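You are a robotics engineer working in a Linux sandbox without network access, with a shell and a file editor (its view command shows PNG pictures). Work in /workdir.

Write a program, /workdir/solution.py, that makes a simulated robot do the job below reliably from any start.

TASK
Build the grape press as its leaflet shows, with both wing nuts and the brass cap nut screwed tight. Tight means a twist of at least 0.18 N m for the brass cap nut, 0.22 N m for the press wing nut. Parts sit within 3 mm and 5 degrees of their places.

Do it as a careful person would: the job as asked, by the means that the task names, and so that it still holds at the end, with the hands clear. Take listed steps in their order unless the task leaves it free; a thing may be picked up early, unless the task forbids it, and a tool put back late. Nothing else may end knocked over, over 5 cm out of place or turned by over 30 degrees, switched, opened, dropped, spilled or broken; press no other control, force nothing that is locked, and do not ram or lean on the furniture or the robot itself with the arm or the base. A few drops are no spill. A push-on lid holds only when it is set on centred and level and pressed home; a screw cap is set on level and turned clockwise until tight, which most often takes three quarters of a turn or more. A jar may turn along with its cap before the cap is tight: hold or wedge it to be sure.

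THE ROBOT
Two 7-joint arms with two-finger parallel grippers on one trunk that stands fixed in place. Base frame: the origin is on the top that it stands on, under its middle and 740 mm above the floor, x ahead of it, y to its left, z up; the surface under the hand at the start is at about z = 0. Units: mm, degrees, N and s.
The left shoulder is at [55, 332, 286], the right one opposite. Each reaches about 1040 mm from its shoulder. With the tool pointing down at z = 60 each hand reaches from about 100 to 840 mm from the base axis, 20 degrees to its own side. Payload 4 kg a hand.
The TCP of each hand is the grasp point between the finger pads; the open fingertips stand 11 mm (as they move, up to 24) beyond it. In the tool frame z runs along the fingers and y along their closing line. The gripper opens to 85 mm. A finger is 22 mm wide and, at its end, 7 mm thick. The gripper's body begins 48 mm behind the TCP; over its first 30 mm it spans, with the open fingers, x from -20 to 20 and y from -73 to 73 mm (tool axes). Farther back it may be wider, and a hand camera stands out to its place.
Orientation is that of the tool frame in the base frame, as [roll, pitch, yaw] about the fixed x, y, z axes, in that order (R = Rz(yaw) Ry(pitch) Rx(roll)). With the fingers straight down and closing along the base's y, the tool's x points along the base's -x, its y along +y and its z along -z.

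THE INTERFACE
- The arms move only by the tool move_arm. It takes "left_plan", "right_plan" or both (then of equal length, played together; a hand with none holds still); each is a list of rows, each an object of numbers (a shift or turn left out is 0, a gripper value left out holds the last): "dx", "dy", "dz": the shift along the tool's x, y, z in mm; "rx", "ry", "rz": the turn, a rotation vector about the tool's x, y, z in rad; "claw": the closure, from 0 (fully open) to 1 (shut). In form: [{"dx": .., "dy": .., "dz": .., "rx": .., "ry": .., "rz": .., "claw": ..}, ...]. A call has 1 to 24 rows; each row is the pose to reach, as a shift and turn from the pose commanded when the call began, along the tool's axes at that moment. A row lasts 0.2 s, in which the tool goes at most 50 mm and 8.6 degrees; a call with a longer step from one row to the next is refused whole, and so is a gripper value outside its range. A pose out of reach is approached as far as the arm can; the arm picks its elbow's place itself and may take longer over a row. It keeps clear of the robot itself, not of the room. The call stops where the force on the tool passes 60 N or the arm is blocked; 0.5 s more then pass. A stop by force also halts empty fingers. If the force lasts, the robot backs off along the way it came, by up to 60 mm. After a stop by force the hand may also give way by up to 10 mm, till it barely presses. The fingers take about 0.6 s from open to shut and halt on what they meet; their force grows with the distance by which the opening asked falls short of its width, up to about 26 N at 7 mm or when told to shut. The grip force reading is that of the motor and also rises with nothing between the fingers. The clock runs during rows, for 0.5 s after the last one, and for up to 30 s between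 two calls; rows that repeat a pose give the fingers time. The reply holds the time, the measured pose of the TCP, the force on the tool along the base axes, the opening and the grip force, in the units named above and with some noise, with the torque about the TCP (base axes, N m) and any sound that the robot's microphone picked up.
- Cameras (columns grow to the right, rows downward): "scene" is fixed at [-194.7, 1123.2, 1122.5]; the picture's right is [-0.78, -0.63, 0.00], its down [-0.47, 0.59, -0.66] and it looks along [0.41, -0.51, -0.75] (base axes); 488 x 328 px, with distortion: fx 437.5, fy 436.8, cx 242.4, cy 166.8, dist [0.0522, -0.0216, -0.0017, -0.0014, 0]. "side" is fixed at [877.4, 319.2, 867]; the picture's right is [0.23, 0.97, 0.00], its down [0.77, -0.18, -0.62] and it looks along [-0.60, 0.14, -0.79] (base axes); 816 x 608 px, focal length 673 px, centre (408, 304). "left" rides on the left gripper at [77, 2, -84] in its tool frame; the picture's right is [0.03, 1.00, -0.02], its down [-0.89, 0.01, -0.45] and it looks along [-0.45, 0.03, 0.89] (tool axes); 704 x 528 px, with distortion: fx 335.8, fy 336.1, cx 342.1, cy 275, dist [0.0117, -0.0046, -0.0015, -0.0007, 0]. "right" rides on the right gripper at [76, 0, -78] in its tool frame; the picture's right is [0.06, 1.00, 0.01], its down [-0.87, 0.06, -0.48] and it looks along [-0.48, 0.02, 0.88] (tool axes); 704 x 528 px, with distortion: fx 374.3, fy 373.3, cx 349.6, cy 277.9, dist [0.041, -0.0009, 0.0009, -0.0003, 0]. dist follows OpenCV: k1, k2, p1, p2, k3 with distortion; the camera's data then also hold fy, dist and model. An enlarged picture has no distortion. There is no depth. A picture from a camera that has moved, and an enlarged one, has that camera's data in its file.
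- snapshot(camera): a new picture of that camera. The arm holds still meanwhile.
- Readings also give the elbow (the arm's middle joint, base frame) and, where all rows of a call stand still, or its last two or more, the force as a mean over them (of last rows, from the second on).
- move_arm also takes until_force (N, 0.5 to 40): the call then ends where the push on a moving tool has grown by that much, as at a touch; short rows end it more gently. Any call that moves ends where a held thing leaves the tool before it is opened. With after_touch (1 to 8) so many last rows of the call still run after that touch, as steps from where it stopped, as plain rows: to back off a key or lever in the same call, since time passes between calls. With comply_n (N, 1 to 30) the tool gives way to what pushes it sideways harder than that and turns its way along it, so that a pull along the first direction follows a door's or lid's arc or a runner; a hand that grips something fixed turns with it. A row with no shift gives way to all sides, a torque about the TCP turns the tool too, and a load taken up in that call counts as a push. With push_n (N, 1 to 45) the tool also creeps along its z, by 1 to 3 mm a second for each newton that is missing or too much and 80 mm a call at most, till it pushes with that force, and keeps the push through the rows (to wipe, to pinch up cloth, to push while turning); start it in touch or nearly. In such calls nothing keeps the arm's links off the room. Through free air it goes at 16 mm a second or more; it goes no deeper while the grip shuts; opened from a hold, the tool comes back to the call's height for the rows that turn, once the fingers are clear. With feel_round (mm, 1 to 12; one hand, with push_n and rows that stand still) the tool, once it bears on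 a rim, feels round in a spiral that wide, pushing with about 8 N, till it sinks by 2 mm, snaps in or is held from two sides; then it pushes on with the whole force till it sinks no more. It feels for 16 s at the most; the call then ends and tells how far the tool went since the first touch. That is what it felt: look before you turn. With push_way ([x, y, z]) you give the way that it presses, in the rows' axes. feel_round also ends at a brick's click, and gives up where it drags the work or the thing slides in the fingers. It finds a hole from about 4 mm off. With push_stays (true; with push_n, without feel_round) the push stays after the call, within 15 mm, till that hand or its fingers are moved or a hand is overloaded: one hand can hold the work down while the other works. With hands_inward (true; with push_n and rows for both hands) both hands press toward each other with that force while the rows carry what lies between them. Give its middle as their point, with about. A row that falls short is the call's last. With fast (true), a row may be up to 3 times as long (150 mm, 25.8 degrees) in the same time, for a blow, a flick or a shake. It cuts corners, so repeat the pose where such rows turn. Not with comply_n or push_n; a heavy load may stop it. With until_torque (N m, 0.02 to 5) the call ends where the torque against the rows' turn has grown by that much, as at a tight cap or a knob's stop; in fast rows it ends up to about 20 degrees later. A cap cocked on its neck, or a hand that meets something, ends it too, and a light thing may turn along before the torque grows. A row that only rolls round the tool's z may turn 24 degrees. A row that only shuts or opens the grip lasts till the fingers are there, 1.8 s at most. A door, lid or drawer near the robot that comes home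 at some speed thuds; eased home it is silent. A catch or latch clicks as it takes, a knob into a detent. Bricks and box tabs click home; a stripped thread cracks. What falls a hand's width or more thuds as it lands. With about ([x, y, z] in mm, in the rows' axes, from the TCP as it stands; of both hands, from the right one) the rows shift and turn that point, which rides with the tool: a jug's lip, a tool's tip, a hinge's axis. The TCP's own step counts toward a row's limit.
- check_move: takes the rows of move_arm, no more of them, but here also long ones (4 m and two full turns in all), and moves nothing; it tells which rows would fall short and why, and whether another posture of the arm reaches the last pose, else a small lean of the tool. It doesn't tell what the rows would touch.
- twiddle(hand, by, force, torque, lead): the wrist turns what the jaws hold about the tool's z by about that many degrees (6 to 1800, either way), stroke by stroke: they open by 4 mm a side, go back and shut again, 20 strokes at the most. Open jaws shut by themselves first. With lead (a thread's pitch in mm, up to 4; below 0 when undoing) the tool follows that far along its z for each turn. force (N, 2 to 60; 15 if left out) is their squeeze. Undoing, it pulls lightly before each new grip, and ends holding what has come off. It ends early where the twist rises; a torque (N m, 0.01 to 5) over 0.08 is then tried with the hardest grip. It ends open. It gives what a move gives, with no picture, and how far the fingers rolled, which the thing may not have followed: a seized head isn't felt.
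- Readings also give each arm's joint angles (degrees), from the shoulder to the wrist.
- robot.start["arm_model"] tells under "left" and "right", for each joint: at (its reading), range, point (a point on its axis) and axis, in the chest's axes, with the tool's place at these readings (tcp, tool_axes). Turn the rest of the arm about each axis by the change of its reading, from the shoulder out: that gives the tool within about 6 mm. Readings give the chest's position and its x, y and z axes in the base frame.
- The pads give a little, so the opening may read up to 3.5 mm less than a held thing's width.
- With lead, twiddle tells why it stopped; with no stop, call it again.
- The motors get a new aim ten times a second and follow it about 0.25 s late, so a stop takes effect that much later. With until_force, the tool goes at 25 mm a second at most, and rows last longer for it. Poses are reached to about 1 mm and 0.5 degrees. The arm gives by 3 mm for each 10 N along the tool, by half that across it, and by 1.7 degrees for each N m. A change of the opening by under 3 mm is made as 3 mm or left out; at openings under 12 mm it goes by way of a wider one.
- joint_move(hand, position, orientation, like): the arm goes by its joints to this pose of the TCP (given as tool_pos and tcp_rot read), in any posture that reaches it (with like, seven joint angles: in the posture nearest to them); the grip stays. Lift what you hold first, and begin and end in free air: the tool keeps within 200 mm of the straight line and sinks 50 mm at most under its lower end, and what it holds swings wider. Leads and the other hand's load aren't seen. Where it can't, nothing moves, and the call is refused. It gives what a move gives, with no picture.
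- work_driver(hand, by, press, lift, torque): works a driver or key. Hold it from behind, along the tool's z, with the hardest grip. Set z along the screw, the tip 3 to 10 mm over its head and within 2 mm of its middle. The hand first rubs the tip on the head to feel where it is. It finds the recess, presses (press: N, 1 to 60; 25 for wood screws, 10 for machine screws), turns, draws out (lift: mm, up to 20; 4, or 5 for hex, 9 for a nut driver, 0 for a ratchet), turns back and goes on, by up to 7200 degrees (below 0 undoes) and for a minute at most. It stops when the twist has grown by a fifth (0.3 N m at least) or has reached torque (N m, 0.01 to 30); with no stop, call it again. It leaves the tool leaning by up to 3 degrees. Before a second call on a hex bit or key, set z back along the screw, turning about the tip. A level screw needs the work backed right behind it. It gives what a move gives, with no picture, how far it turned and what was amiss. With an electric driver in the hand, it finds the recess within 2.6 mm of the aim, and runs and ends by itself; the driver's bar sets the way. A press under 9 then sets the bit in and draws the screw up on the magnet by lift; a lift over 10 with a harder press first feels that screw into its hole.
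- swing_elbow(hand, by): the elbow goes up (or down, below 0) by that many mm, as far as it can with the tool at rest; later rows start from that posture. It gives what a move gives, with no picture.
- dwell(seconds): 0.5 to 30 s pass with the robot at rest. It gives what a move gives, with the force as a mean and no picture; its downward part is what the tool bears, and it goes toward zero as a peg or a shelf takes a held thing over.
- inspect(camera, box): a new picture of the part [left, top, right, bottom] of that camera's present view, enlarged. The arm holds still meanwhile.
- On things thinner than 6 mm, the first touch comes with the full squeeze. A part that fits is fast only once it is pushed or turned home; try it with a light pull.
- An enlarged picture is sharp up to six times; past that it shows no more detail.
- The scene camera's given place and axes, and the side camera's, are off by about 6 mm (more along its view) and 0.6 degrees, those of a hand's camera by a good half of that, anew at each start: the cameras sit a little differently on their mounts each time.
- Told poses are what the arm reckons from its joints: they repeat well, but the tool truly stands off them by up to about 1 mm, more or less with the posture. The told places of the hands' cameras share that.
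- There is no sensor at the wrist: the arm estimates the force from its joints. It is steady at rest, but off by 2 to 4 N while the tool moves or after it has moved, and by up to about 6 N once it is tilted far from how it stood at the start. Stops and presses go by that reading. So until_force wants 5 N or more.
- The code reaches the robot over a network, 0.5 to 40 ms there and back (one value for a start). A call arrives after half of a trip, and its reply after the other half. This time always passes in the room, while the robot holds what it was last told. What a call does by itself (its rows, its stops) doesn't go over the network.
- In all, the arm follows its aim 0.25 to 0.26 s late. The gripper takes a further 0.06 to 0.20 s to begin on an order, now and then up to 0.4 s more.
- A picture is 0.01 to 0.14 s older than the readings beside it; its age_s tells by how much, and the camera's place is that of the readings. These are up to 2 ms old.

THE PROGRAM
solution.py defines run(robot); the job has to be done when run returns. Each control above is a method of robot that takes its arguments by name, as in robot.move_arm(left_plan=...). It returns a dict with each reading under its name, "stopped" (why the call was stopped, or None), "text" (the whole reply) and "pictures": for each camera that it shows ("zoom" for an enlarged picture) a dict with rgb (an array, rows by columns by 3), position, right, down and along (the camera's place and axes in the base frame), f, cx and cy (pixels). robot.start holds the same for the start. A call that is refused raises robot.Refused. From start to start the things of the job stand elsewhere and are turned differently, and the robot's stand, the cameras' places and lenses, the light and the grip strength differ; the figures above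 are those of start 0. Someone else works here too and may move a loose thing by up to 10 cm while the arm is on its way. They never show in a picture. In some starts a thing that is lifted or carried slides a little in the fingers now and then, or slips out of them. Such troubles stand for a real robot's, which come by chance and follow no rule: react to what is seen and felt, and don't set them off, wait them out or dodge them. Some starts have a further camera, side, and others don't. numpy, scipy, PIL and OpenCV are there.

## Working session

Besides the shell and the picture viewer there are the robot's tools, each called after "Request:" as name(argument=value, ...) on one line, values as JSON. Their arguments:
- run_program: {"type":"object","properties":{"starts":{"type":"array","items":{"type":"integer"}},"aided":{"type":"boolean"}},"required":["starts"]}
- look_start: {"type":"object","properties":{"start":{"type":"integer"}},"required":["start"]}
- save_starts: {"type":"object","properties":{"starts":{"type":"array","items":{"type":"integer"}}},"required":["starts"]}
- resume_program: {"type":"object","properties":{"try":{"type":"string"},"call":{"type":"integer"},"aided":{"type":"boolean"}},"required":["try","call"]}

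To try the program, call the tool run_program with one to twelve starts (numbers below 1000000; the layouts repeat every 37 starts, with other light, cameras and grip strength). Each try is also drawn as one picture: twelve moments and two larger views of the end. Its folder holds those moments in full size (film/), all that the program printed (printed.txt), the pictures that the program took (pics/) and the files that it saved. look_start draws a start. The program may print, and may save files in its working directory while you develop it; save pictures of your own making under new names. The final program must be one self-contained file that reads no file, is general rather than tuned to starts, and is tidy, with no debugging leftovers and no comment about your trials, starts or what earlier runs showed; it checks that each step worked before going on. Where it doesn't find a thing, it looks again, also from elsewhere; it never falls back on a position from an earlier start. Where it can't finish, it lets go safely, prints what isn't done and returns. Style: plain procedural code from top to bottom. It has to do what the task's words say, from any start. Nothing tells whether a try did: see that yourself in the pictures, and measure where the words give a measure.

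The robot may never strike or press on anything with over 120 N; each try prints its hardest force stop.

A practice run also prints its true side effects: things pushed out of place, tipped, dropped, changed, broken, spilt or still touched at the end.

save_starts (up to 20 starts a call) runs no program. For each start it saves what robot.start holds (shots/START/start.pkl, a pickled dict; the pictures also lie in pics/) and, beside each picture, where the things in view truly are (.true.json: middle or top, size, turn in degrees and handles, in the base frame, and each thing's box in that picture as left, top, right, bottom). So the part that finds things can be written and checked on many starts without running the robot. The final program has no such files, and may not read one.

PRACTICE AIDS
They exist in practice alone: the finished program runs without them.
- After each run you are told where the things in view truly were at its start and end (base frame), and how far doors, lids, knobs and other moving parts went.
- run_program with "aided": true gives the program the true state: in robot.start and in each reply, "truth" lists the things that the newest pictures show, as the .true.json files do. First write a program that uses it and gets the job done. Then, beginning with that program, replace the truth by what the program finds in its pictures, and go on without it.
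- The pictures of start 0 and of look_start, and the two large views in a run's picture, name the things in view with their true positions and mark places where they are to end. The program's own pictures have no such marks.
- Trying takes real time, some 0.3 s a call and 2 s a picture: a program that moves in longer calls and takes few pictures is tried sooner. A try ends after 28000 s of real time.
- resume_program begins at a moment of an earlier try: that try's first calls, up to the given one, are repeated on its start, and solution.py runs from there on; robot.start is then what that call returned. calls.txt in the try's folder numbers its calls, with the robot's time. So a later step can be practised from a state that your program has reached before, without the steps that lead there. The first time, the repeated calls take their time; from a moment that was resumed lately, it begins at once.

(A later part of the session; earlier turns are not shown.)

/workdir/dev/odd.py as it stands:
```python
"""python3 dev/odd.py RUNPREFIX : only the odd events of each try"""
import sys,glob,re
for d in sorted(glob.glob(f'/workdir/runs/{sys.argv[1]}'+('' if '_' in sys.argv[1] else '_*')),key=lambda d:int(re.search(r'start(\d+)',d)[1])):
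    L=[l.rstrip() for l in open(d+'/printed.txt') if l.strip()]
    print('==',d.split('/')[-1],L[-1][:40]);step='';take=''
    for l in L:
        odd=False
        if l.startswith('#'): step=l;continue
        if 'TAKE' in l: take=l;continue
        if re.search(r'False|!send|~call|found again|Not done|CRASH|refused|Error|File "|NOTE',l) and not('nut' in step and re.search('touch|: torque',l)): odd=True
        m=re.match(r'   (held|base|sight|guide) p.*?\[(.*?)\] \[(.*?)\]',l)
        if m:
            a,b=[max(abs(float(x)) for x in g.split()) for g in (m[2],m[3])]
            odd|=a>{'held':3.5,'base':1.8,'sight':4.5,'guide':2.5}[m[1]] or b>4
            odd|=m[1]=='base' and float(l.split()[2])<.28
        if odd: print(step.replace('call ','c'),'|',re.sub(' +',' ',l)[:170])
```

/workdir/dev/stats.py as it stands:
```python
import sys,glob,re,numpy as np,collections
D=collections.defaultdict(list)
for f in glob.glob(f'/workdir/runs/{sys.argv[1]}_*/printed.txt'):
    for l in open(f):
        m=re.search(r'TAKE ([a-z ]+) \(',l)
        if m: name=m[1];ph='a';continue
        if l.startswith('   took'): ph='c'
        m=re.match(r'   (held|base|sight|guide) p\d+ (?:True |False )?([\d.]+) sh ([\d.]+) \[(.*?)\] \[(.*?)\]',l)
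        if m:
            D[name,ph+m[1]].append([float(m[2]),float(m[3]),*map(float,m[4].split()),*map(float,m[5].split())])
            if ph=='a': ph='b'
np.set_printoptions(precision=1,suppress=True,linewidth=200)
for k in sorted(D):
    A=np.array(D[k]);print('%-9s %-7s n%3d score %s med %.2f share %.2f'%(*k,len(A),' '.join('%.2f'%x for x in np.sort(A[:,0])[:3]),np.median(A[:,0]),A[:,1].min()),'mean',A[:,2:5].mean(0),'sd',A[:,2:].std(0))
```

Request:
run_program(starts=[15,16,19,20,21,23,24,25,27,28,29,30])

```text
start 15: the program ran to its end; ended at 1077 s after 657 calls; force stops 0; side effects: none; picture: runs/041_start15/film.png
truly, at the start (base frame, mm): grape press base middle [336.0, 370.0, 90.0], turned -11.0 degrees; strainer disc middle [162.0, 186.0, 5.0], turned 85.0 degrees; oak stave middle [328.0, 583.0, 53.0], turned 76.0 degrees; oak stave middle [387.0, 570.0, 53.0], turned 75.0 degrees; oak stave middle [426.0, 562.0, 53.0], turned 77.0 degrees; oak stave middle [448.0, 552.0, 53.0], turned 76.0 degrees; oak stave middle [489.0, 542.0, 53.0], turned 76.0 degrees; oak stave middle [312.0, 520.0, 53.0], turned 76.0 degrees; oak stave middle [335.0, 515.0, 53.0], turned 78.0 degrees; oak stave middle [392.0, 499.0, 53.0], turned 76.0 degrees; oak stave middle [433.0, 489.0, 53.0], turned 76.0 degrees; oak stave middle [473.0, 479.0, 53.0], turned 76.0 degrees; basket hoop middle [415.0, 100.0, 10.0], turned 83.0 degrees; press crossbar middle [608.0, 507.0, 43.0], turned -111.0 degrees; spindle handle middle [508.0, 208.0, 0.0], turned 160.0 degrees; thick washer middle [145.0, 27.0, -3.0], turned -56.0 degrees
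truly, at the end (base frame, mm): grape press base middle [336.0, 370.0, 90.0], turned -11.0 degrees; strainer disc middle [339.0, 380.0, 35.0], turned 50.0 degrees; oak stave middle [345.0, 323.0, 72.0], turned 7.0 degrees; oak stave middle [378.0, 338.0, 72.0], turned 43.0 degrees; oak stave middle [366.0, 430.0, 72.0], turned 151.0 degrees; oak stave middle [282.0, 390.0, 72.0], turned 79.0 degrees; oak stave middle [287.0, 355.0, 73.0], turned -66.0 degrees; oak stave middle [395.0, 368.0, 72.0], turned -101.0 degrees; oak stave middle [311.0, 329.0, 72.0], turned -30.0 degrees; oak stave middle [299.0, 421.0, 72.0], turned -137.0 degrees; oak stave middle [390.0, 404.0, 72.0], turned 115.0 degrees; oak stave middle [332.0, 436.0, 72.0], turned 7.0 degrees; basket hoop middle [340.0, 380.0, 125.0], turned 169.0 degrees; press crossbar middle [339.0, 379.0, 157.0], turned 169.0 degrees; spindle handle middle [508.0, 208.0, 0.0], turned 160.0 degrees; thick washer middle [437.0, 360.0, 171.0], turned -54.0 degrees

start 16: the program ran to its end; ended at 521 s after 303 calls; force stops 0; side effects: none; picture: runs/041_start16/film.png
truly, at the start (base frame, mm): grape press base middle [380.0, 8.0, 86.0], turned -91.0 degrees; strainer disc middle [124.0, 25.0, 3.0], turned 66.0 degrees; oak stave middle [458.0, 425.0, 50.0], turned 40.0 degrees; oak stave middle [484.0, 394.0, 50.0], turned 40.0 degrees; oak stave middle [511.0, 363.0, 50.0], turned -141.0 degrees; oak stave middle [537.0, 332.0, 50.0], turned 40.0 degrees; oak stave middle [563.0, 301.0, 50.0], turned 40.0 degrees; oak stave middle [409.0, 383.0, 50.0], turned 40.0 degrees; oak stave middle [436.0, 352.0, 50.0], turned 40.0 degrees; oak stave middle [462.0, 321.0, 50.0],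 turned 40.0 degrees; oak stave middle [488.0, 290.0, 50.0], turned 40.0 degrees; oak stave middle [515.0, 259.0, 50.0], turned 40.0 degrees; basket hoop middle [487.0, -192.0, 8.0], turned -70.0 degrees; press crossbar middle [214.0, 212.0, 41.0], turned 23.0 degrees; spindle handle middle [546.0, 8.0, -1.0], turned 88.0 degrees; thick washer middle [357.0, -277.0, -4.0], turned -108.0 degrees
truly, at the end (base frame, mm): grape press base middle [380.0, 8.0, 86.0], turned -91.0 degrees; strainer disc middle [390.0, 8.0, 32.0], turned -68.0 degrees; oak stave middle [365.0, 231.0, -3.0], turned 121.0 degrees; oak stave middle [389.0, -48.0, 69.0], turned -1.0 degrees; oak stave middle [510.0, 363.0, 50.0], turned -141.0 degrees; oak stave middle [537.0, 332.0, 50.0], turned 40.0 degrees; oak stave middle [563.0, 301.0, 50.0], turned 40.0 degrees; oak stave middle [356.0, -37.0, 69.0], turned -37.0 degrees; oak stave middle [358.0, 54.0, 69.0], turned 35.0 degrees; oak stave middle [336.0, -8.0, 69.0], turned -73.0 degrees; oak stave middle [337.0, 26.0, 69.0], turned -109.0 degrees; oak stave middle [391.0, 64.0, 69.0], turned 179.0 degrees; basket hoop middle [487.0, -192.0, 8.0], turned -70.0 degrees; press crossbar middle [214.0, 212.0, 41.0], turned 23.0 degrees; spindle handle middle [546.0, 8.0, -1.0], turned 88.0 degrees; thick washer middle [357.0, -277.0, -4.0], turned -108.0 degrees

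start 19: the program ran to its end; ended at 1543 s after 784 calls; force stops 0; side effects: none; picture: runs/041_start19/film.png
truly, at the start (base frame, mm): grape press base middle [291.0, 84.0, 98.0], turned -102.0 degrees; strainer disc middle [366.0, -157.0, 10.0], turned -53.0 degrees; oak stave middle [646.0, 373.0, 59.0], turned -54.0 degrees; oak stave middle [611.0, 347.0, 59.0], turned -54.0 degrees; oak stave middle [576.0, 322.0, 59.0], turned -54.0 degrees; oak stave middle [541.0, 297.0, 59.0], turned -54.0 degrees; oak stave middle [505.0, 271.0, 59.0], turned -54.0 degrees; oak stave middle [607.0, 428.0, 59.0], turned -54.0 degrees; oak stave middle [571.0, 403.0, 59.0], turned -54.0 degrees; oak stave middle [536.0, 377.0, 59.0], turned -54.0 degrees; oak stave middle [501.0, 352.0, 59.0], turned -58.0 degrees; oak stave middle [465.0, 327.0, 59.0], turned -54.0 degrees; basket hoop middle [98.0, 144.0, 14.0], turned -79.0 degrees; press crossbar middle [267.0, 280.0, 50.0], turned 1.0 degrees; spindle handle middle [434.0, 90.0, 5.0], turned -109.0 degrees; thick washer middle [451.0, -253.0, 2.0], turned -97.0 degrees
truly, at the end (base frame, mm): grape press base middle [291.0, 83.0, 98.0], turned -102.0 degrees; strainer disc middle [302.0, 81.0, 41.0], turned 144.0 degrees; oak stave middle [257.0, 41.0, 80.0], turned -48.0 degrees; oak stave middle [354.0, 51.0, 80.0], turned 62.0 degrees; oak stave middle [327.0, 27.0, 80.0], turned 25.0 degrees; oak stave middle [250.0, 111.0, 80.0], turned 60.0 degrees; oak stave middle [315.0, 140.0, 80.0], turned 168.0 degrees; oak stave middle [242.0, 75.0, 80.0], turned 96.0 degrees; oak stave middle [347.0, 121.0, 80.0], turned -49.0 degrees; oak stave middle [362.0, 88.0, 80.0],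 turned -84.0 degrees; oak stave middle [278.0, 136.0, 80.0], turned -156.0 degrees; oak stave middle [290.0, 22.0, 80.0], turned -12.0 degrees; basket hoop middle [302.0, 81.0, 136.0], turned -102.0 degrees; press crossbar middle [301.0, 82.0, 169.0], turned 78.0 degrees; spindle handle middle [301.0, 82.0, 205.0], turned -102.0 degrees; thick washer middle [323.0, 185.0, 184.0], turned 138.0 degrees

start 20: the program ran to its end; ended at 1486 s after 781 calls; force stops 0; side effects: none; picture: runs/041_start20/film.png
truly, at the start (base frame, mm): grape press base middle [347.0, 117.0, 82.0], turned -85.0 degrees; strainer disc middle [238.0, -86.0, 2.0], turned 173.0 degrees; oak stave middle [310.0, 348.0, 47.0], turned 108.0 degrees; oak stave middle [348.0, 360.0, 47.0], turned 108.0 degrees; oak stave middle [385.0, 373.0, 47.0], turned 108.0 degrees; oak stave middle [423.0, 385.0, 47.0], turned -72.0 degrees; oak stave middle [460.0, 397.0, 47.0], turned 108.0 degrees; oak stave middle [329.0, 289.0, 47.0], turned 108.0 degrees; oak stave middle [367.0, 301.0, 47.0], turned 108.0 degrees; oak stave middle [404.0, 314.0, 47.0], turned 105.0 degrees; oak stave middle [442.0, 326.0, 47.0], turned 108.0 degrees; oak stave middle [480.0, 338.0, 47.0], turned 108.0 degrees; basket hoop middle [431.0, -136.0, 6.0], turned -76.0 degrees; press crossbar middle [531.0, 239.0, 38.0], turned -117.0 degrees; spindle handle middle [495.0, 30.0, -3.0], turned 89.0 degrees; thick washer middle [72.0, 89.0, -5.0], turned 137.0 degrees
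truly, at the end (base frame, mm): grape press base middle [347.0, 117.0, 82.0], turned -85.0 degrees; strainer disc middle [358.0, 117.0, 30.0], turned 31.0 degrees; oak stave middle [410.0, 106.0, 66.0], turned 78.0 degrees; oak stave middle [321.0, 159.0, 66.0], turned 41.0 degrees; oak stave middle [385.0, 164.0, 66.0], turned 149.0 degrees; oak stave middle [304.0, 130.0, 66.0], turned 77.0 degrees; oak stave middle [362.0, 63.0, 66.0], turned -175.0 degrees; oak stave middle [308.0, 96.0, 66.0], turned 113.0 degrees; oak stave middle [393.0, 76.0, 66.0], turned -139.0 degrees; oak stave middle [407.0, 139.0, 66.0], turned 113.0 degrees; oak stave middle [329.0, 70.0, 66.0], turned 149.0 degrees; oak stave middle [352.0, 172.0, 66.0], turned 5.0 degrees; basket hoop middle [357.0, 117.0, 116.0], turned 96.0 degrees; press crossbar middle [358.0, 118.0, 146.0], turned -85.0 degrees; spindle handle middle [358.0, 117.0, 180.0], turned -85.0 degrees; thick washer middle [366.0, 22.0, 160.0], turned -150.0 degrees

start 21: the program ran to its end; ended at 1424 s after 732 calls; force stops 0; side effects: none; picture: runs/041_start21/film.png
truly, at the start (base frame, mm): grape press base middle [221.0, -53.0, 90.0], turned -86.0 degrees; strainer disc middle [329.0, -237.0, 4.0], turned 107.0 degrees; oak stave middle [180.0, 208.0, 53.0], turned 105.0 degrees; oak stave middle [222.0, 217.0, 53.0], turned -75.0 degrees; oak stave middle [263.0, 225.0, 53.0], turned 102.0 degrees; oak stave middle [304.0, 234.0, 53.0], turned 102.0 degrees; oak stave middle [346.0, 242.0, 53.0], turned 102.0 degrees; oak stave middle [194.0, 143.0, 53.0], turned 102.0 degrees; oak stave middle [235.0, 152.0, 53.0], turned 102.0 degrees; oak stave middle [276.0, 160.0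, 53.0], turned 102.0 degrees; oak stave middle [318.0, 169.0, 53.0], turned 102.0 degrees; oak stave middle [359.0, 177.0, 53.0], turned 102.0 degrees; basket hoop middle [532.0, -241.0, 9.0], turned -68.0 degrees; press crossbar middle [459.0, 130.0, 43.0], turned -78.0 degrees; spindle handle middle [568.0, -58.0, -1.0], turned -75.0 degrees; thick washer middle [417.0, -392.0, -4.0], turned 52.0 degrees
truly, at the end (base frame, mm): grape press base middle [221.0, -53.0, 90.0], turned -86.0 degrees; strainer disc middle [232.0, -53.0, 35.0], turned 141.0 degrees; oak stave middle [288.0, -67.0, 73.0], turned 76.0 degrees; oak stave middle [175.0, -38.0, 73.0], turned -104.0 degrees; oak stave middle [285.0, -31.0, 73.0], turned -68.0 degrees; oak stave middle [194.0, -8.0, 73.0], turned 40.0 degrees; oak stave middle [263.0, -4.0, 73.0], turned 148.0 degrees; oak stave middle [227.0, 5.0, 73.0], turned -176.0 degrees; oak stave middle [178.0, -74.0, 73.0], turned 112.0 degrees; oak stave middle [269.0, -97.0, 73.0], turned 40.0 degrees; oak stave middle [201.0, -101.0, 73.0], turned -33.0 degrees; oak stave middle [235.0, -111.0, 73.0], turned -177.0 degrees; basket hoop middle [232.0, -52.0, 127.0], turned 95.0 degrees; press crossbar middle [232.0, -52.0, 159.0], turned 94.0 degrees; spindle handle middle [232.0, -52.0, 194.0], turned 94.0 degrees; thick washer middle [225.0, 50.0, 173.0], turned 86.0 degrees

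start 23: the program ran to its end; ended at 1414 s after 735 calls; force stops 0; side effects: none; picture: runs/041_start23/film.png
truly, at the start (base frame, mm): grape press base middle [369.0, -4.0, 99.0], turned -106.0 degrees; strainer disc middle [102.0, -186.0, 9.0], turned 19.0 degrees; oak stave middle [276.0, 298.0, 59.0], turned 65.0 degrees; oak stave middle [300.0, 289.0, 59.0], turned 65.0 degrees; oak stave middle [356.0, 261.0, 59.0], turned -115.0 degrees; oak stave middle [396.0, 243.0, 59.0], turned 65.0 degrees; oak stave middle [436.0, 224.0, 59.0], turned 65.0 degrees; oak stave middle [247.0, 236.0, 59.0], turned 65.0 degrees; oak stave middle [287.0, 217.0, 59.0], turned 65.0 degrees; oak stave middle [327.0, 199.0, 59.0], turned -118.0 degrees; oak stave middle [367.0, 180.0, 59.0], turned 65.0 degrees; oak stave middle [407.0, 162.0, 59.0], turned 65.0 degrees; basket hoop middle [448.0, -264.0, 14.0], turned -105.0 degrees; press crossbar middle [623.0, 184.0, 50.0], turned -33.0 degrees; spindle handle middle [517.0, -147.0, 4.0], turned -50.0 degrees; thick washer middle [229.0, -302.0, 1.0], turned 157.0 degrees
truly, at the end (base frame, mm): grape press base middle [369.0, -4.0, 99.0], turned -106.0 degrees; strainer disc middle [380.0, -8.0, 41.0], turned 173.0 degrees; oak stave middle [396.0, 51.0, 80.0], turned -16.0 degrees; oak stave middle [400.0, -65.0, 80.0], turned 20.0 degrees; oak stave middle [329.0, 27.0, 80.0], turned 56.0 degrees; oak stave middle [319.0, -10.0, 80.0], turned 92.0 degrees; oak stave middle [332.0, -45.0, 80.0], turned 128.0 degrees; oak stave middle [440.0, -5.0, 80.0], turned 92.0 degrees; oak stave middle [430.0, -41.0, 80.0], turned 56.0 degrees; oak stave middle [428.0, 30.0, 80.0], turned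 130.0 degrees; oak stave middle [359.0, 49.0, 80.0], turned -160.0 degrees; oak stave middle [363.0, -65.0, 80.0], turned -16.0 degrees; basket hoop middle [380.0, -8.0, 136.0], turned -105.0 degrees; press crossbar middle [380.0, -6.0, 170.0], turned 74.0 degrees; spindle handle middle [380.0, -6.0, 207.0], turned -106.0 degrees; thick washer middle [350.0, -111.0, 185.0], turned -106.0 degrees

start 24: the program ran to its end; ended at 1022 s after 608 calls; force stops 0; side effects: none; picture: runs/041_start24/film.png
truly, at the start (base frame, mm): grape press base middle [287.0, 20.0, 88.0], turned -164.0 degrees; strainer disc middle [307.0, -254.0, 8.0], turned -179.0 degrees; oak stave middle [475.0, 181.0, 53.0], turned 146.0 degrees; oak stave middle [497.0, 213.0, 53.0], turned 146.0 degrees; oak stave middle [518.0, 246.0, 53.0], turned 147.0 degrees; oak stave middle [540.0, 279.0, 53.0], turned 146.0 degrees; oak stave middle [562.0, 312.0, 53.0], turned 146.0 degrees; oak stave middle [526.0, 147.0, 53.0], turned 146.0 degrees; oak stave middle [548.0, 179.0, 53.0], turned 146.0 degrees; oak stave middle [570.0, 212.0, 53.0], turned 146.0 degrees; oak stave middle [592.0, 245.0, 53.0], turned 146.0 degrees; oak stave middle [613.0, 277.0, 53.0], turned 146.0 degrees; basket hoop middle [464.0, -228.0, 12.0], turned -88.0 degrees; press crossbar middle [247.0, 246.0, 44.0], turned -13.0 degrees; spindle handle middle [469.0, -7.0, 4.0], turned -84.0 degrees; thick washer middle [111.0, -252.0, 1.0], turned 66.0 degrees
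truly, at the end (base frame, mm): grape press base middle [287.0, 20.0, 88.0], turned -164.0 degrees; strainer disc middle [290.0, 11.0, 36.0], turned 139.0 degrees; oak stave middle [291.0, 65.0, 72.0], turned -2.0 degrees; oak stave middle [320.0, -34.0, 72.0], turned -146.0 degrees; oak stave middle [288.0, -43.0, 72.0], turned 178.0 degrees; oak stave middle [257.0, -32.0, 72.0], turned 142.0 degrees; oak stave middle [342.0, 26.0, 72.0], turned 106.0 degrees; oak stave middle [341.0, -7.0, 72.0], turned -109.0 degrees; oak stave middle [239.0, 29.0, 72.0], turned 71.0 degrees; oak stave middle [323.0, 53.0, 72.0], turned 143.0 degrees; oak stave middle [259.0, 56.0, 72.0], turned 35.0 degrees; oak stave middle [238.0, -5.0, 72.0], turned 107.0 degrees; basket hoop middle [291.0, 11.0, 122.0], turned 17.0 degrees; press crossbar middle [290.0, 11.0, 152.0], turned 17.0 degrees; spindle handle middle [469.0, -7.0, 4.0], turned -84.0 degrees; thick washer middle [382.0, 38.0, 165.0], turned 65.0 degrees

start 25: the program ran to its end; ended at 1397 s after 900 calls; force stops 0; side effects: none; picture: runs/041_start25/film.png
truly, at the start (base frame, mm): grape press base middle [368.0, -1.0, 92.0], turned -87.0 degrees; strainer disc middle [182.0, 57.0, 4.0], turned 126.0 degrees; oak stave middle [269.0, 299.0, 54.0], turned -112.0 degrees; oak stave middle [311.0, 286.0, 54.0], turned 72.0 degrees; oak stave middle [352.0, 272.0, 54.0], turned 72.0 degrees; oak stave middle [393.0, 258.0, 54.0], turned 72.0 degrees; oak stave middle [434.0, 245.0, 54.0], turned 72.0 degrees; oak stave middle [248.0, 235.0, 54.0], turned 72.0 degrees; oak stave middle [289.0, 221.0, 54.0], turned 72.0 degrees; oak stave middle [330.0, 207.0, 54.0], turned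 72.0 degrees; oak stave middle [372.0, 194.0, 54.0], turned 72.0 degrees; oak stave middle [413.0, 180.0, 54.0], turned 72.0 degrees; basket hoop middle [448.0, -252.0, 9.0], turned -83.0 degrees; press crossbar middle [606.0, 301.0, 44.0], turned -104.0 degrees; spindle handle middle [496.0, -105.0, -1.0], turned -149.0 degrees; thick washer middle [280.0, -217.0, -4.0], turned -17.0 degrees
truly, at the end (base frame, mm): grape press base middle [366.0, -5.0, 92.0], turned -86.0 degrees; strainer disc middle [376.0, -4.0, 35.0], turned 162.0 degrees; oak stave middle [432.0, 19.0, 74.0], turned 112.0 degrees; oak stave middle [338.0, 41.0, 74.0], turned -142.0 degrees; oak stave middle [413.0, -48.0, 74.0], turned 40.0 degrees; oak stave middle [318.0, 11.0, 74.0], turned -104.0 degrees; oak stave middle [321.0, -26.0, 74.0], turned 112.0 degrees; oak stave middle [408.0, 47.0, 74.0], turned -33.0 degrees; oak stave middle [380.0, -64.0, 74.0], turned 4.0 degrees; oak stave middle [372.0, 56.0, 74.0], turned 4.0 degrees; oak stave middle [344.0, -55.0, 74.0], turned 148.0 degrees; oak stave middle [432.0, -18.0, 74.0], turned 76.0 degrees; basket hoop middle [376.0, -5.0, 130.0], turned 92.0 degrees; press crossbar middle [376.0, -4.0, 163.0], turned -86.0 degrees; spindle handle middle [496.0, -105.0, -1.0], turned -149.0 degrees; thick washer middle [384.0, -109.0, 177.0], turned -107.0 degrees

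start 27: the program ran to its end; ended at 1418 s after 731 calls; force stops 0; side effects: none; picture: runs/041_start27/film.png
truly, at the start (base frame, mm): grape press base middle [306.0, -44.0, 96.0], turned 21.0 degrees; strainer disc middle [273.0, -367.0, 9.0], turned -162.0 degrees; oak stave middle [99.0, 191.0, 58.0], turned 89.0 degrees; oak stave middle [141.0, 190.0, 58.0], turned 89.0 degrees; oak stave middle [184.0, 190.0, 58.0], turned -89.0 degrees; oak stave middle [226.0, 189.0, 58.0], turned 89.0 degrees; oak stave middle [269.0, 188.0, 58.0], turned 89.0 degrees; oak stave middle [97.0, 125.0, 58.0], turned 89.0 degrees; oak stave middle [140.0, 124.0, 58.0], turned 89.0 degrees; oak stave middle [182.0, 123.0, 58.0], turned 89.0 degrees; oak stave middle [225.0, 122.0, 58.0], turned 85.0 degrees; oak stave middle [267.0, 121.0, 58.0], turned 89.0 degrees; basket hoop middle [420.0, -259.0, 14.0], turned 61.0 degrees; press crossbar middle [493.0, 176.0, 48.0], turned -74.0 degrees; spindle handle middle [445.0, -34.0, 4.0], turned -96.0 degrees; thick washer middle [441.0, -359.0, 1.0], turned -4.0 degrees
truly, at the end (base frame, mm): grape press base middle [306.0, -43.0, 96.0], turned 21.0 degrees; strainer disc middle [302.0, -32.0, 39.0], turned 99.0 degrees; oak stave middle [335.0, 16.0, 78.0], turned -33.0 degrees; oak stave middle [305.0, -92.0, 78.0], turned 2.0 degrees; oak stave middle [338.0, -79.0, 78.0], turned -141.0 degrees; oak stave middle [359.0, -48.0, 78.0], turned -105.0 degrees; oak stave middle [299.0, 26.0, 78.0], turned -177.0 degrees; oak stave middle [266.0, 13.0, 78.0], turned 39.0 degrees; oak stave middle [248.0, -53.0, 78.0], turned 110.0 degrees; oak stave middle [357.0, -12.0, 78.0], turned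 -70.0 degrees; oak stave middle [246.0, -17.0, 78.0], turned 75.0 degrees; oak stave middle [270.0, -82.0, 78.0], turned -33.0 degrees; basket hoop middle [303.0, -33.0, 132.0], turned 21.0 degrees; press crossbar middle [303.0, -32.0, 164.0], turned 21.0 degrees; spindle handle middle [303.0, -32.0, 200.0], turned -159.0 degrees; thick washer middle [399.0, 3.0, 179.0], turned 97.0 degrees

start 28: the program ran to its end; ended at 1388 s after 744 calls; force stops 0; side effects: none; picture: runs/041_start28/film.png
truly, at the start (base frame, mm): grape press base middle [332.0, 252.0, 89.0], turned -122.0 degrees; strainer disc middle [237.0, 55.0, 6.0], turned -102.0 degrees; oak stave middle [217.0, 512.0, 53.0], turned 90.0 degrees; oak stave middle [258.0, 512.0, 53.0], turned 90.0 degrees; oak stave middle [298.0, 512.0, 53.0], turned -88.0 degrees; oak stave middle [339.0, 513.0, 53.0], turned 90.0 degrees; oak stave middle [380.0, 513.0, 53.0], turned 90.0 degrees; oak stave middle [217.0, 448.0, 53.0], turned 90.0 degrees; oak stave middle [240.0, 447.0, 53.0], turned 92.0 degrees; oak stave middle [278.0, 465.0, 53.0], turned 101.0 degrees; oak stave middle [340.0, 448.0, 53.0], turned 90.0 degrees; oak stave middle [381.0, 449.0, 53.0], turned 90.0 degrees; basket hoop middle [453.0, 10.0, 10.0], turned -98.0 degrees; press crossbar middle [575.0, 443.0, 43.0], turned -113.0 degrees; spindle handle middle [546.0, 214.0, 1.0], turned 10.0 degrees; thick washer middle [282.0, -106.0, -2.0], turned 176.0 degrees
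truly, at the end (base frame, mm): grape press base middle [332.0, 252.0, 89.0], turned -122.0 degrees; strainer disc middle [340.0, 247.0, 35.0], turned 78.0 degrees; oak stave middle [310.0, 199.0, 72.0], turned 148.0 degrees; oak stave middle [286.0, 261.0, 72.0], turned -104.0 degrees; oak stave middle [377.0, 203.0, 72.0], turned 40.0 degrees; oak stave middle [395.0, 232.0, 72.0], turned 76.0 degrees; oak stave middle [336.0, 303.0, 72.0], turned 3.0 degrees; oak stave middle [370.0, 295.0, 72.0], turned -32.0 degrees; oak stave middle [304.0, 290.0, 72.0], turned 40.0 degrees; oak stave middle [288.0, 226.0, 72.0], turned 111.0 degrees; oak stave middle [393.0, 268.0, 72.0], turned 111.0 degrees; oak stave middle [344.0, 190.0, 72.0], turned -177.0 degrees; basket hoop middle [341.0, 247.0, 124.0], turned -123.0 degrees; press crossbar middle [341.0, 247.0, 155.0], turned -122.0 degrees; spindle handle middle [341.0, 247.0, 190.0], turned 57.0 degrees; thick washer middle [287.0, 162.0, 169.0], turned 12.0 degrees

start 29: the program ran to its end; ended at 1360 s after 715 calls; force stops 0; side effects: none; picture: runs/041_start29/film.png
truly, at the start (base frame, mm): grape press base middle [279.0, 340.0, 93.0], turned -86.0 degrees; strainer disc middle [219.0, 98.0, 4.0], turned -70.0 degrees; oak stave middle [625.0, 527.0, 54.0], turned -84.0 degrees; oak stave middle [582.0, 522.0, 54.0], turned -84.0 degrees; oak stave middle [538.0, 517.0, 54.0], turned -84.0 degrees; oak stave middle [495.0, 513.0, 54.0], turned -84.0 degrees; oak stave middle [451.0, 508.0, 54.0], turned -84.0 degrees; oak stave middle [618.0, 595.0, 54.0], turned -84.0 degrees; oak stave middle [574.0, 590.0, 54.0], turned -84.0 degrees; oak stave middle [531.0,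 585.0, 54.0], turned -84.0 degrees; oak stave middle [487.0, 581.0, 54.0], turned -84.0 degrees; oak stave middle [444.0, 576.0, 54.0], turned -84.0 degrees; basket hoop middle [442.0, 26.0, 9.0], turned -78.0 degrees; press crossbar middle [191.0, 530.0, 44.0], turned 160.0 degrees; spindle handle middle [466.0, 168.0, -1.0], turned 125.0 degrees; thick washer middle [110.0, 24.0, -4.0], turned -174.0 degrees
truly, at the end (base frame, mm): grape press base middle [279.0, 340.0, 93.0], turned -86.0 degrees; strainer disc middle [291.0, 342.0, 36.0], turned -156.0 degrees; oak stave middle [286.0, 401.0, 75.0], turned -176.0 degrees; oak stave middle [234.0, 318.0, 75.0], turned -68.0 degrees; oak stave middle [252.0, 387.0, 75.0], turned 40.0 degrees; oak stave middle [258.0, 290.0, 75.0], turned 148.0 degrees; oak stave middle [232.0, 356.0, 75.0], turned -104.0 degrees; oak stave middle [295.0, 281.0, 75.0], turned 3.0 degrees; oak stave middle [322.0, 392.0, 75.0], turned -32.0 degrees; oak stave middle [329.0, 295.0, 75.0], turned -140.0 degrees; oak stave middle [346.0, 364.0, 75.0], turned 112.0 degrees; oak stave middle [349.0, 327.0, 75.0], turned 76.0 degrees; basket hoop middle [291.0, 340.0, 131.0], turned 94.0 degrees; press crossbar middle [291.0, 341.0, 164.0], turned 94.0 degrees; spindle handle middle [291.0, 341.0, 201.0], turned 94.0 degrees; thick washer middle [297.0, 236.0, 179.0], turned 142.0 degrees

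start 30: the program ran to its end; ended at 1512 s after 744 calls; force stops 0; side effects: none; picture: runs/041_start30/film.png
truly, at the start (base frame, mm): grape press base middle [293.0, 72.0, 90.0], turned 62.0 degrees; strainer disc middle [274.0, -134.0, 10.0], turned -94.0 degrees; oak stave middle [243.0, 317.0, 55.0], turned 70.0 degrees; oak stave middle [280.0, 303.0, 55.0], turned 70.0 degrees; oak stave middle [318.0, 290.0, 55.0], turned 70.0 degrees; oak stave middle [355.0, 277.0, 55.0], turned 70.0 degrees; oak stave middle [392.0, 264.0, 55.0], turned 70.0 degrees; oak stave middle [222.0, 258.0, 55.0], turned 70.0 degrees; oak stave middle [260.0, 245.0, 55.0], turned 70.0 degrees; oak stave middle [297.0, 231.0, 55.0], turned 70.0 degrees; oak stave middle [334.0, 218.0, 55.0], turned 70.0 degrees; oak stave middle [371.0, 205.0, 55.0], turned 70.0 degrees; basket hoop middle [417.0, -201.0, 14.0], turned -99.0 degrees; press crossbar middle [512.0, 254.0, 46.0], turned -90.0 degrees; spindle handle middle [410.0, 35.0, 5.0], turned -108.0 degrees; thick washer middle [160.0, 170.0, 2.0], turned 7.0 degrees
truly, at the end (base frame, mm): grape press base middle [293.0, 72.0, 90.0], turned 62.0 degrees; strainer disc middle [284.0, 75.0, 38.0], turned 87.0 degrees; oak stave middle [292.0, 23.0, 74.0], turned 8.0 degrees; oak stave middle [277.0, 131.0, 74.0], turned 9.0 degrees; oak stave middle [322.0, 38.0, 74.0], turned 44.0 degrees; oak stave middle [338.0, 68.0, 74.0], turned 80.0 degrees; oak stave middle [259.0, 28.0, 74.0], turned -27.0 degrees; oak stave middle [310.0, 125.0, 74.0], turned -28.0 degrees; oak stave middle [333.0, 101.0, 74.0], turned -64.0 degrees; oak stave middle [246.0, 116.0, 74.0], turned -136.0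 degrees; oak stave middle [235.0, 52.0, 74.0], turned 117.0 degrees; oak stave middle [230.0, 86.0, 74.0], turned 81.0 degrees; basket hoop middle [284.0, 77.0, 124.0], turned 62.0 degrees; press crossbar middle [284.0, 77.0, 154.0], turned 62.0 degrees; spindle handle middle [284.0, 77.0, 188.0], turned -123.0 degrees; thick washer middle [329.0, 162.0, 168.0], turned 7.0 degrees
```

```bash
cd /workdir; python3 dev/odd.py 041 | cut -c1-200; python3 dev/stats.py 041
```

```text
== 041_start15 [t1077 w1366 p187] END
#0 c68 strainer |  took t196.8 False w 15.1 0.1 [-1.2, 0.4, 4.1]
#0 c68 strainer |  sight p34 False 0.02 sh 1.00 [ 1.4 -0.9 -0.1] [-0. 0. -0.]
#0 c68 strainer | [t217 w312 p37] found again strainer (84.8 226.3 -6.5 y0.1 l0.0)
#0 c68 strainer |  took t216.7 False w 71.5 0.1 [-2.4, -0.9, 1.1]
#1 c114 stave |  !send c127 t274.1 left 4 row 4: the held thing left the tool (448.8 552.8 140.4 y165.7 l1.3)
#4 c203 stave |  !send c223 t404.0 left 10 until_force row 10: touch (312.6 329.5 119.6 y-28.5 l0.6)
#15 c472 wing nut |  held p135 0.66 sh 0.92 [-0.4 0. -0.2] [0.1 0.4 4.6] w -0.3
#16 c583 wing nut |  ~call 597 heard: thud
#16 c583 wing nut |  !send c597 t973.5 left 8 row 8: the held thing left the tool (445.2 72.4 360.2 y-42.6 l0.4)
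#16 c583 wing nut |  sight p154 False 0.02 sh 1.00 [ 1.1 0.8 -0. ] [-0. 0. -1.6]
#16 c583 wing nut | Not done, as the wing nut is lost. Still to be fitted: handle, wing nut, cap nut
== 041_start16 [t521 w600 p102] END
#7 c240 stave |  ~call 253 heard: thud
#7 c240 stave |  !send c253 t429.4 left 12 row 8: the held thing left the tool (440.2 220.2 360.0 y-5.2 l0.1)
#7 c240 stave | Not done, as the stave is lost. Still to be fitted: crossbar, hoop, handle, wing nut, wing nut, washer, washer, cap nut, stave, stave, stave, stave
== 041_start19 [t1543 w2160 p189] END
#11 c337 hoop |  NOTE pressed p104 0.51 [-1.1 -0.3 0. ] [0.4 0.2 2.4] w 5.3
#11 c337 hoop |  sight p105 True 0.60 sh 0.97 [-0.4 0.9 -0.3] [-0.3 -0. -7.2]
#12 c394 crossbar |  held p114 0.38 sh 0.67 [ 0.1 -0.6 -4.2] [-0.1 -0. -0. ] w 0.0
== 041_start20 [t1486 w2066 p205] END
#11 c377 hoop |  sight p119 True 0.64 sh 1.00 [-0.3 0.1 -0.6] [-0. 0.1 -4.3]
#17 c710 handle |  !send c733 t1269.0 left 10 until_force row 10: touch (358.6 116.9 208.7 y-85.0 l0.4)
#17 c710 handle |  !send c740 t1275.8 left 10 until_force row 10: touch (359.3 116.4 209.6 y-85.0 l0.7)
== 041_start21 [t1424 w2083 p181] END
== 041_start23 [t1414 w2011 p178] END
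#14 c420 washer |  took t692.3 False w 13.5 0.1 [0.1, 0.5, -0.8]
#14 c420 washer |  sight p117 False 0.02 sh 1.00 [ 4.3 -1.5 -0.1] [ 0. 0. -0.]
#14 c420 washer | [t714 w837 p119] found again washer (163.1 -334.0 -3.8 y-0.0 l0.0)
#14 c420 washer |  took t713.5 False w 59.2 0.0 [-0.5, -0.4, -1.2]
== 041_start24 [t1022 w1258 p166] END
#0 c75 strainer |  !send c88 t225.0 left 4 row 4: the held thing left the tool (306.7 -254.3 65.4 y-0.4 l0.2)
#5 c213 stave |  held p69 0.53 sh 0.93 [-0.4 -0.3 -4.2] [-0. -0.3 0.8] w -0.2
#10 c333 stave |  held p99 0.44 sh 0.86 [ 0.1 -0.5 -3.9] [-0.1 -1.8 0.4] w -0.2
#12 c386 crossbar |  held p112 0.46 sh 0.89 [-0. -0.1 -4.7] [-0.2 0.1 -0.3] w 0.0
#16 c557 wing nut |  ~call 570 heard: thud
#16 c557 wing nut |  !send c570 t959.0 left 9 row 5: the held thing left the tool (118.8 -142.7 204.3 y-29.7 l0.1)
#16 c557 wing nut | Not done, as the wing nut is lost. Still to be fitted: handle, wing nut, cap nut
== 041_start25 [t1396 w1949 p215] END
#9 c299 stave |  sight p85 True 0.68 sh 0.90 [0.3 6.4 0.5] [ 1.6 -0.7 0.2]
#9 c299 stave |  took t503.4 False w 74.4 0.1 [-1.3, -0.2, -1.5]
#16 c565 wing nut |  took t967.8 False w 14.0 0.1 [-0.8, -1.4, -1.3]
#16 c565 wing nut |  sight p151 False 0.04 sh 1.00 [0.2 1.1 0. ] [0. 0. 5.9]
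#16 c565 wing nut | [t988 w1261 p154] found again wing nut (191.9 168.5 -8.6 y39.7 l0.0)
#16 c565 wing nut |  took t987.8 False w 62.6 0.1 [-2.3, 1.2, -0.8]
#16 c565 wing nut |  base p156 0.25 sh 0.03 [0. 0. 0.] [ 0. 0. -0.]
#16 c565 wing nut | Not done, as the wing nut could not be fitted. Still to be fitted: handle, wing nut, cap nut
== 041_start27 [t1418 w1940 p176] END
#1 c92 stave |  base p36 0.57 sh 0.58 [ 1.9 -2.1 -0.2] [ 0. 0. -0.]
#15 c443 wing nut |  base p121 0.47 sh 0.30 [0.1 2. 0.1] [ 0. -0. -0.1]
== 041_start28 [t1388 w1914 p180] END
== 041_start29 [t1360 w2007 p174] END
== 041_start30 [t1512 w2313 p191] END
#15 c438 wing nut |  held p125 0.69 sh 0.94 [-0. -0.5 0.2] [ 0. 0.2 -4.9] w -0.3
#17 c623 handle |  held p161 0.43 sh 1.00 [ 7.7 -0.7 -1.4] [ 0.3 13. 0.6] w 0.5
#17 c623 handle |  !send c645 t1072.8 left 10 until_force row 6: touch (296.6 97.8 224.6 y61.1 l58.4)
#17 c623 handle |  !send c652 t1078.6 left 10 until_force row 6: touch (298.4 96.5 224.7 y62.4 l58.0)
#17 c623 handle |  !send c659 t1084.6 left 10 until_force row 6: touch (296.7 98.6 223.9 y62.8 l58.6)
#17 c623 handle |  held p170 0.42 sh 1.00 [ 7.3 0.4 -2.1] [-0. 0.8 -0.2] w 0.5
#17 c623 handle |  !send c666 t1090.7 left 10 until_force row 8: touch (300.2 103.6 221.7 y64.0 l59.2)
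#17 c623 handle |  held p173 0.27 sh 0.85 [ 6.8 -0. 6.6] [ 0.4 -8.6 0.5] w 0.5
#17 c623 handle |  !send c673 t1096.8 left 10 until_force row 6: touch (303.9 109.0 224.9 y63.2 l50.4)
#17 c623 handle |  held p175 0.29 sh 0.99 [ 8.2 1. -7. ] [-0.2 8.2 -0.8] w 0.5
#17 c623 handle |  !send c682 t1113.0 left 5 until_force row 5: touch (394.7 -12.0 28.8 y-106.0 l58.1)
#17 c623 handle |  sight p176 False 0.13 sh 1.00 [1.1 1.9 1.1] [ 0. -0. 0.3]
#17 c623 handle | [t1126 w1562 p179] found again handle (398.1 2.3 -2.2 y74.4 l0.0)
#17 c623 handle |  base p181 0.69 sh 0.29 [2.4 0.5 0.1] [0. 0. 0.]
cap nut   asight  n 11 score 0.75 0.75 0.79 med 0.83 share 1.00 mean [-0.1 -0.2 -0.3] sd [0.7 0.5 0.3 0.  0.  0. ]
cap nut   bguide  n 11 score 0.73 0.74 0.75 med 0.82 share 1.00 mean [-0.  -0.1 -0.2] sd [0.1 0.2 0.3 0.  0.  1.2]
cap nut   cbase   n  8 score 0.35 0.41 0.44 med 0.49 share 0.45 mean [ 0.1 -0.1  0.1] sd [0.5 0.1 0.1 0.  0.  0.1]
cap nut   cheld   n 11 score 0.62 0.65 0.66 med 0.71 share 0.81 mean [-0.3  0.  -0.4] sd [0.3 0.2 0.3 0.2 0.2 0. ]
cap nut   csight  n 11 score 0.74 0.76 0.77 med 0.81 share 0.86 mean [ 0.2 -0.1 -0.3] sd [0.6 0.5 0.5 0.4 0.4 0. ]
crossbar  asight  n 11 score 0.50 0.52 0.54 med 0.56 share 0.92 mean [ 0.1 -0.1  0.4] sd [0.3 0.5 0.5 0.  0.1 0.1]
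crossbar  bguide  n 11 score 0.37 0.40 0.44 med 0.47 share 0.60 mean [-0.4 -0.1 -0.1] sd [0.3 0.2 0.3 0.1 0.2 0.1]
crossbar  cbase   n 11 score 0.52 0.53 0.54 med 0.56 share 0.07 mean [ 0.1 -0.1  0. ] sd [0.3 0.4 0.  0.  0.  0. ]
crossbar  cheld   n 11 score 0.38 0.39 0.39 med 0.41 share 0.58 mean [-0.2 -0.1 -0.8] sd [0.4 0.3 1.8 0.2 0.2 0.2]
crossbar  csight  n 11 score 0.41 0.42 0.46 med 0.49 share 0.90 mean [ 0.1 -0.1 -0.1] sd [0.5 0.5 0.4 0.1 0.1 0.1]
handle    asight  n  9 score 0.39 0.46 0.48 med 0.52 share 1.00 mean [ 0.  -0.1 -0.4] sd [0.5 0.4 0.4 0.  0.  0.2]
handle    bguide  n  9 score 0.35 0.43 0.44 med 0.46 share 0.94 mean [ 0.3  0.  -0. ] sd [0.7 0.1 0.3 0.1 0.2 0.1]
handle    cbase   n 15 score 0.31 0.32 0.34 med 0.63 share 0.24 mean [0.1 0.2 0.1] sd [0.9 0.4 0.2 0.  0.  0.1]
handle    cheld   n 16 score 0.27 0.29 0.34 med 0.41 share 0.77 mean [ 2.  -0.1 -0.5] sd [3.2 0.5 2.5 0.2 4.4 0.5]
handle    csight  n  9 score 0.13 0.32 0.44 med 0.49 share 0.95 mean [ 0.4  0.2 -0.2] sd [0.5 0.7 0.5 0.5 0.5 0.3]
hoop      asight  n 12 score 0.59 0.60 0.64 med 0.70 share 0.99 mean [-0.2 -0.1 -0.4] sd [0.6 0.8 0.4 0.  0.  1.2]
hoop      bguide  n 12 score 0.58 0.61 0.64 med 0.68 share 0.54 mean [ 0.1  0.1 -0.1] sd [0.3 0.1 0.2 0.1 0.1 0.1]
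hoop      cbase   n 11 score 0.43 0.46 0.46 med 0.51 share 0.37 mean [-0.1  0.  -0.2] sd [0.4 0.3 0.1 0.  0.  0.1]
hoop      cheld   n 11 score 0.48 0.52 0.54 med 0.59 share 0.48 mean [-0.1 -0.2 -1.2] sd [0.4 0.3 1.  0.4 0.2 0.6]
hoop      csight  n 12 score 0.60 0.60 0.62 med 0.64 share 0.96 mean [-0.1 -0.8 -0.4] sd [0.6 1.  0.4 0.2 0.1 2.1]
stave     asight  n119 score 0.35 0.39 0.42 med 0.62 share 0.52 mean [-0.2 -0.2  0.1] sd [1.1 1.2 0.3 0.6 0.5 0.5]
stave     bguide  n118 score 0.37 0.40 0.42 med 0.59 share 0.44 mean [ 0.1 -0.  -0.4] sd [0.4 0.3 0.5 0.1 0.1 0.2]
stave     cbase   n116 score 0.45 0.45 0.45 med 0.55 share 0.50 mean [ 0. -0.  0.] sd [0.4 0.4 0.3 0.  0.  0.1]
stave     cheld   n116 score 0.31 0.33 0.38 med 0.56 share 0.75 mean [-0.   0.1 -0.9] sd [1.1 0.7 0.7 0.6 0.7 0.4]
stave     csight  n117 score 0.47 0.48 0.53 med 0.67 share 0.64 mean [-0.3 -0.   0.2] sd [0.8 0.5 0.3 0.4 0.4 0.3]
strainer  asight  n 15 score 0.02 0.59 0.62 med 0.69 share 1.00 mean [-0.6 -0.2 -0.8] sd [0.8 0.7 0.7 0.  0.1 0. ]
strainer  bguide  n 14 score 0.01 0.52 0.61 med 0.65 share 0.84 mean [-0.1 -0.  -0.3] sd [0.2 0.2 0.3 0.1 0.1 1.3]
strainer  cbase   n 12 score 0.44 0.46 0.52 med 0.56 share 0.48 mean [-0.1  0.2 -0.3] sd [0.6 0.5 0.3 0.  0.  0.1]
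strainer  cheld   n 12 score 0.44 0.51 0.57 med 0.61 share 0.75 mean [-0.1 -0.1 -0. ] sd [0.4 0.4 0.3 0.1 0.2 0. ]
strainer  csight  n 13 score 0.57 0.59 0.63 med 0.68 share 0.74 mean [-0.3  0.1 -0.2] sd [0.3 0.5 0.4 0.1 0.2 0. ]
washer    asight  n 24 score 0.02 0.74 0.74 med 0.81 share 1.00 mean [ 0.1 -0.2  0.1] sd [1.1 0.7 0.3 0.  0.  0. ]
washer    bguide  n 23 score 0.03 0.60 0.70 med 0.78 share 1.00 mean [-0.1 -0.1 -0.2] sd [0.4 0.3 0.3 0.1 0.1 1.4]
washer    cbase   n 22 score 0.29 0.35 0.37 med 0.49 share 0.04 mean [-0.2  0.1  0. ] sd [0.5 0.5 0.1 0.  0.  0.1]
washer    cheld   n 22 score 0.45 0.56 0.57 med 0.66 share 0.81 mean [-0.  -0.1 -0.4] sd [0.3 0.4 0.4 0.4 0.5 0. ]
washer    csight  n 22 score 0.76 0.78 0.78 med 0.82 share 0.62 mean [-0.   0.1  0.1] sd [0.5 0.5 0.2 0.5 0.6 0. ]
wing nut  asight  n 35 score 0.04 0.67 0.69 med 0.77 share 0.84 mean [-0.1  0.1 -0.4] sd [0.6 0.6 0.3 0.  0.  1. ]
wing nut  bguide  n 34 score 0.01 0.59 0.60 med 0.73 share 0.84 mean [-0.1  0.1 -0. ] sd [0.3 0.5 0.3 0.1 0.1 0.1]
wing nut  cbase   n 20 score 0.25 0.30 0.30 med 0.44 share 0.03 mean [ 0.2 -0.1  0. ] sd [0.5 0.7 0.1 0.  0.  0.2]
wing nut  cheld   n 23 score 0.52 0.61 0.63 med 0.67 share 0.91 mean [-0.2 -0.  -0.4] sd [0.4 0.3 0.5 0.2 0.3 1.4]
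wing nut  csight  n 32 score 0.02 0.65 0.70 med 0.77 share 0.84 mean [-0.1  0.1 -0.3] sd [0.4 0.4 0.2 0.2 0.3 0.3]
```

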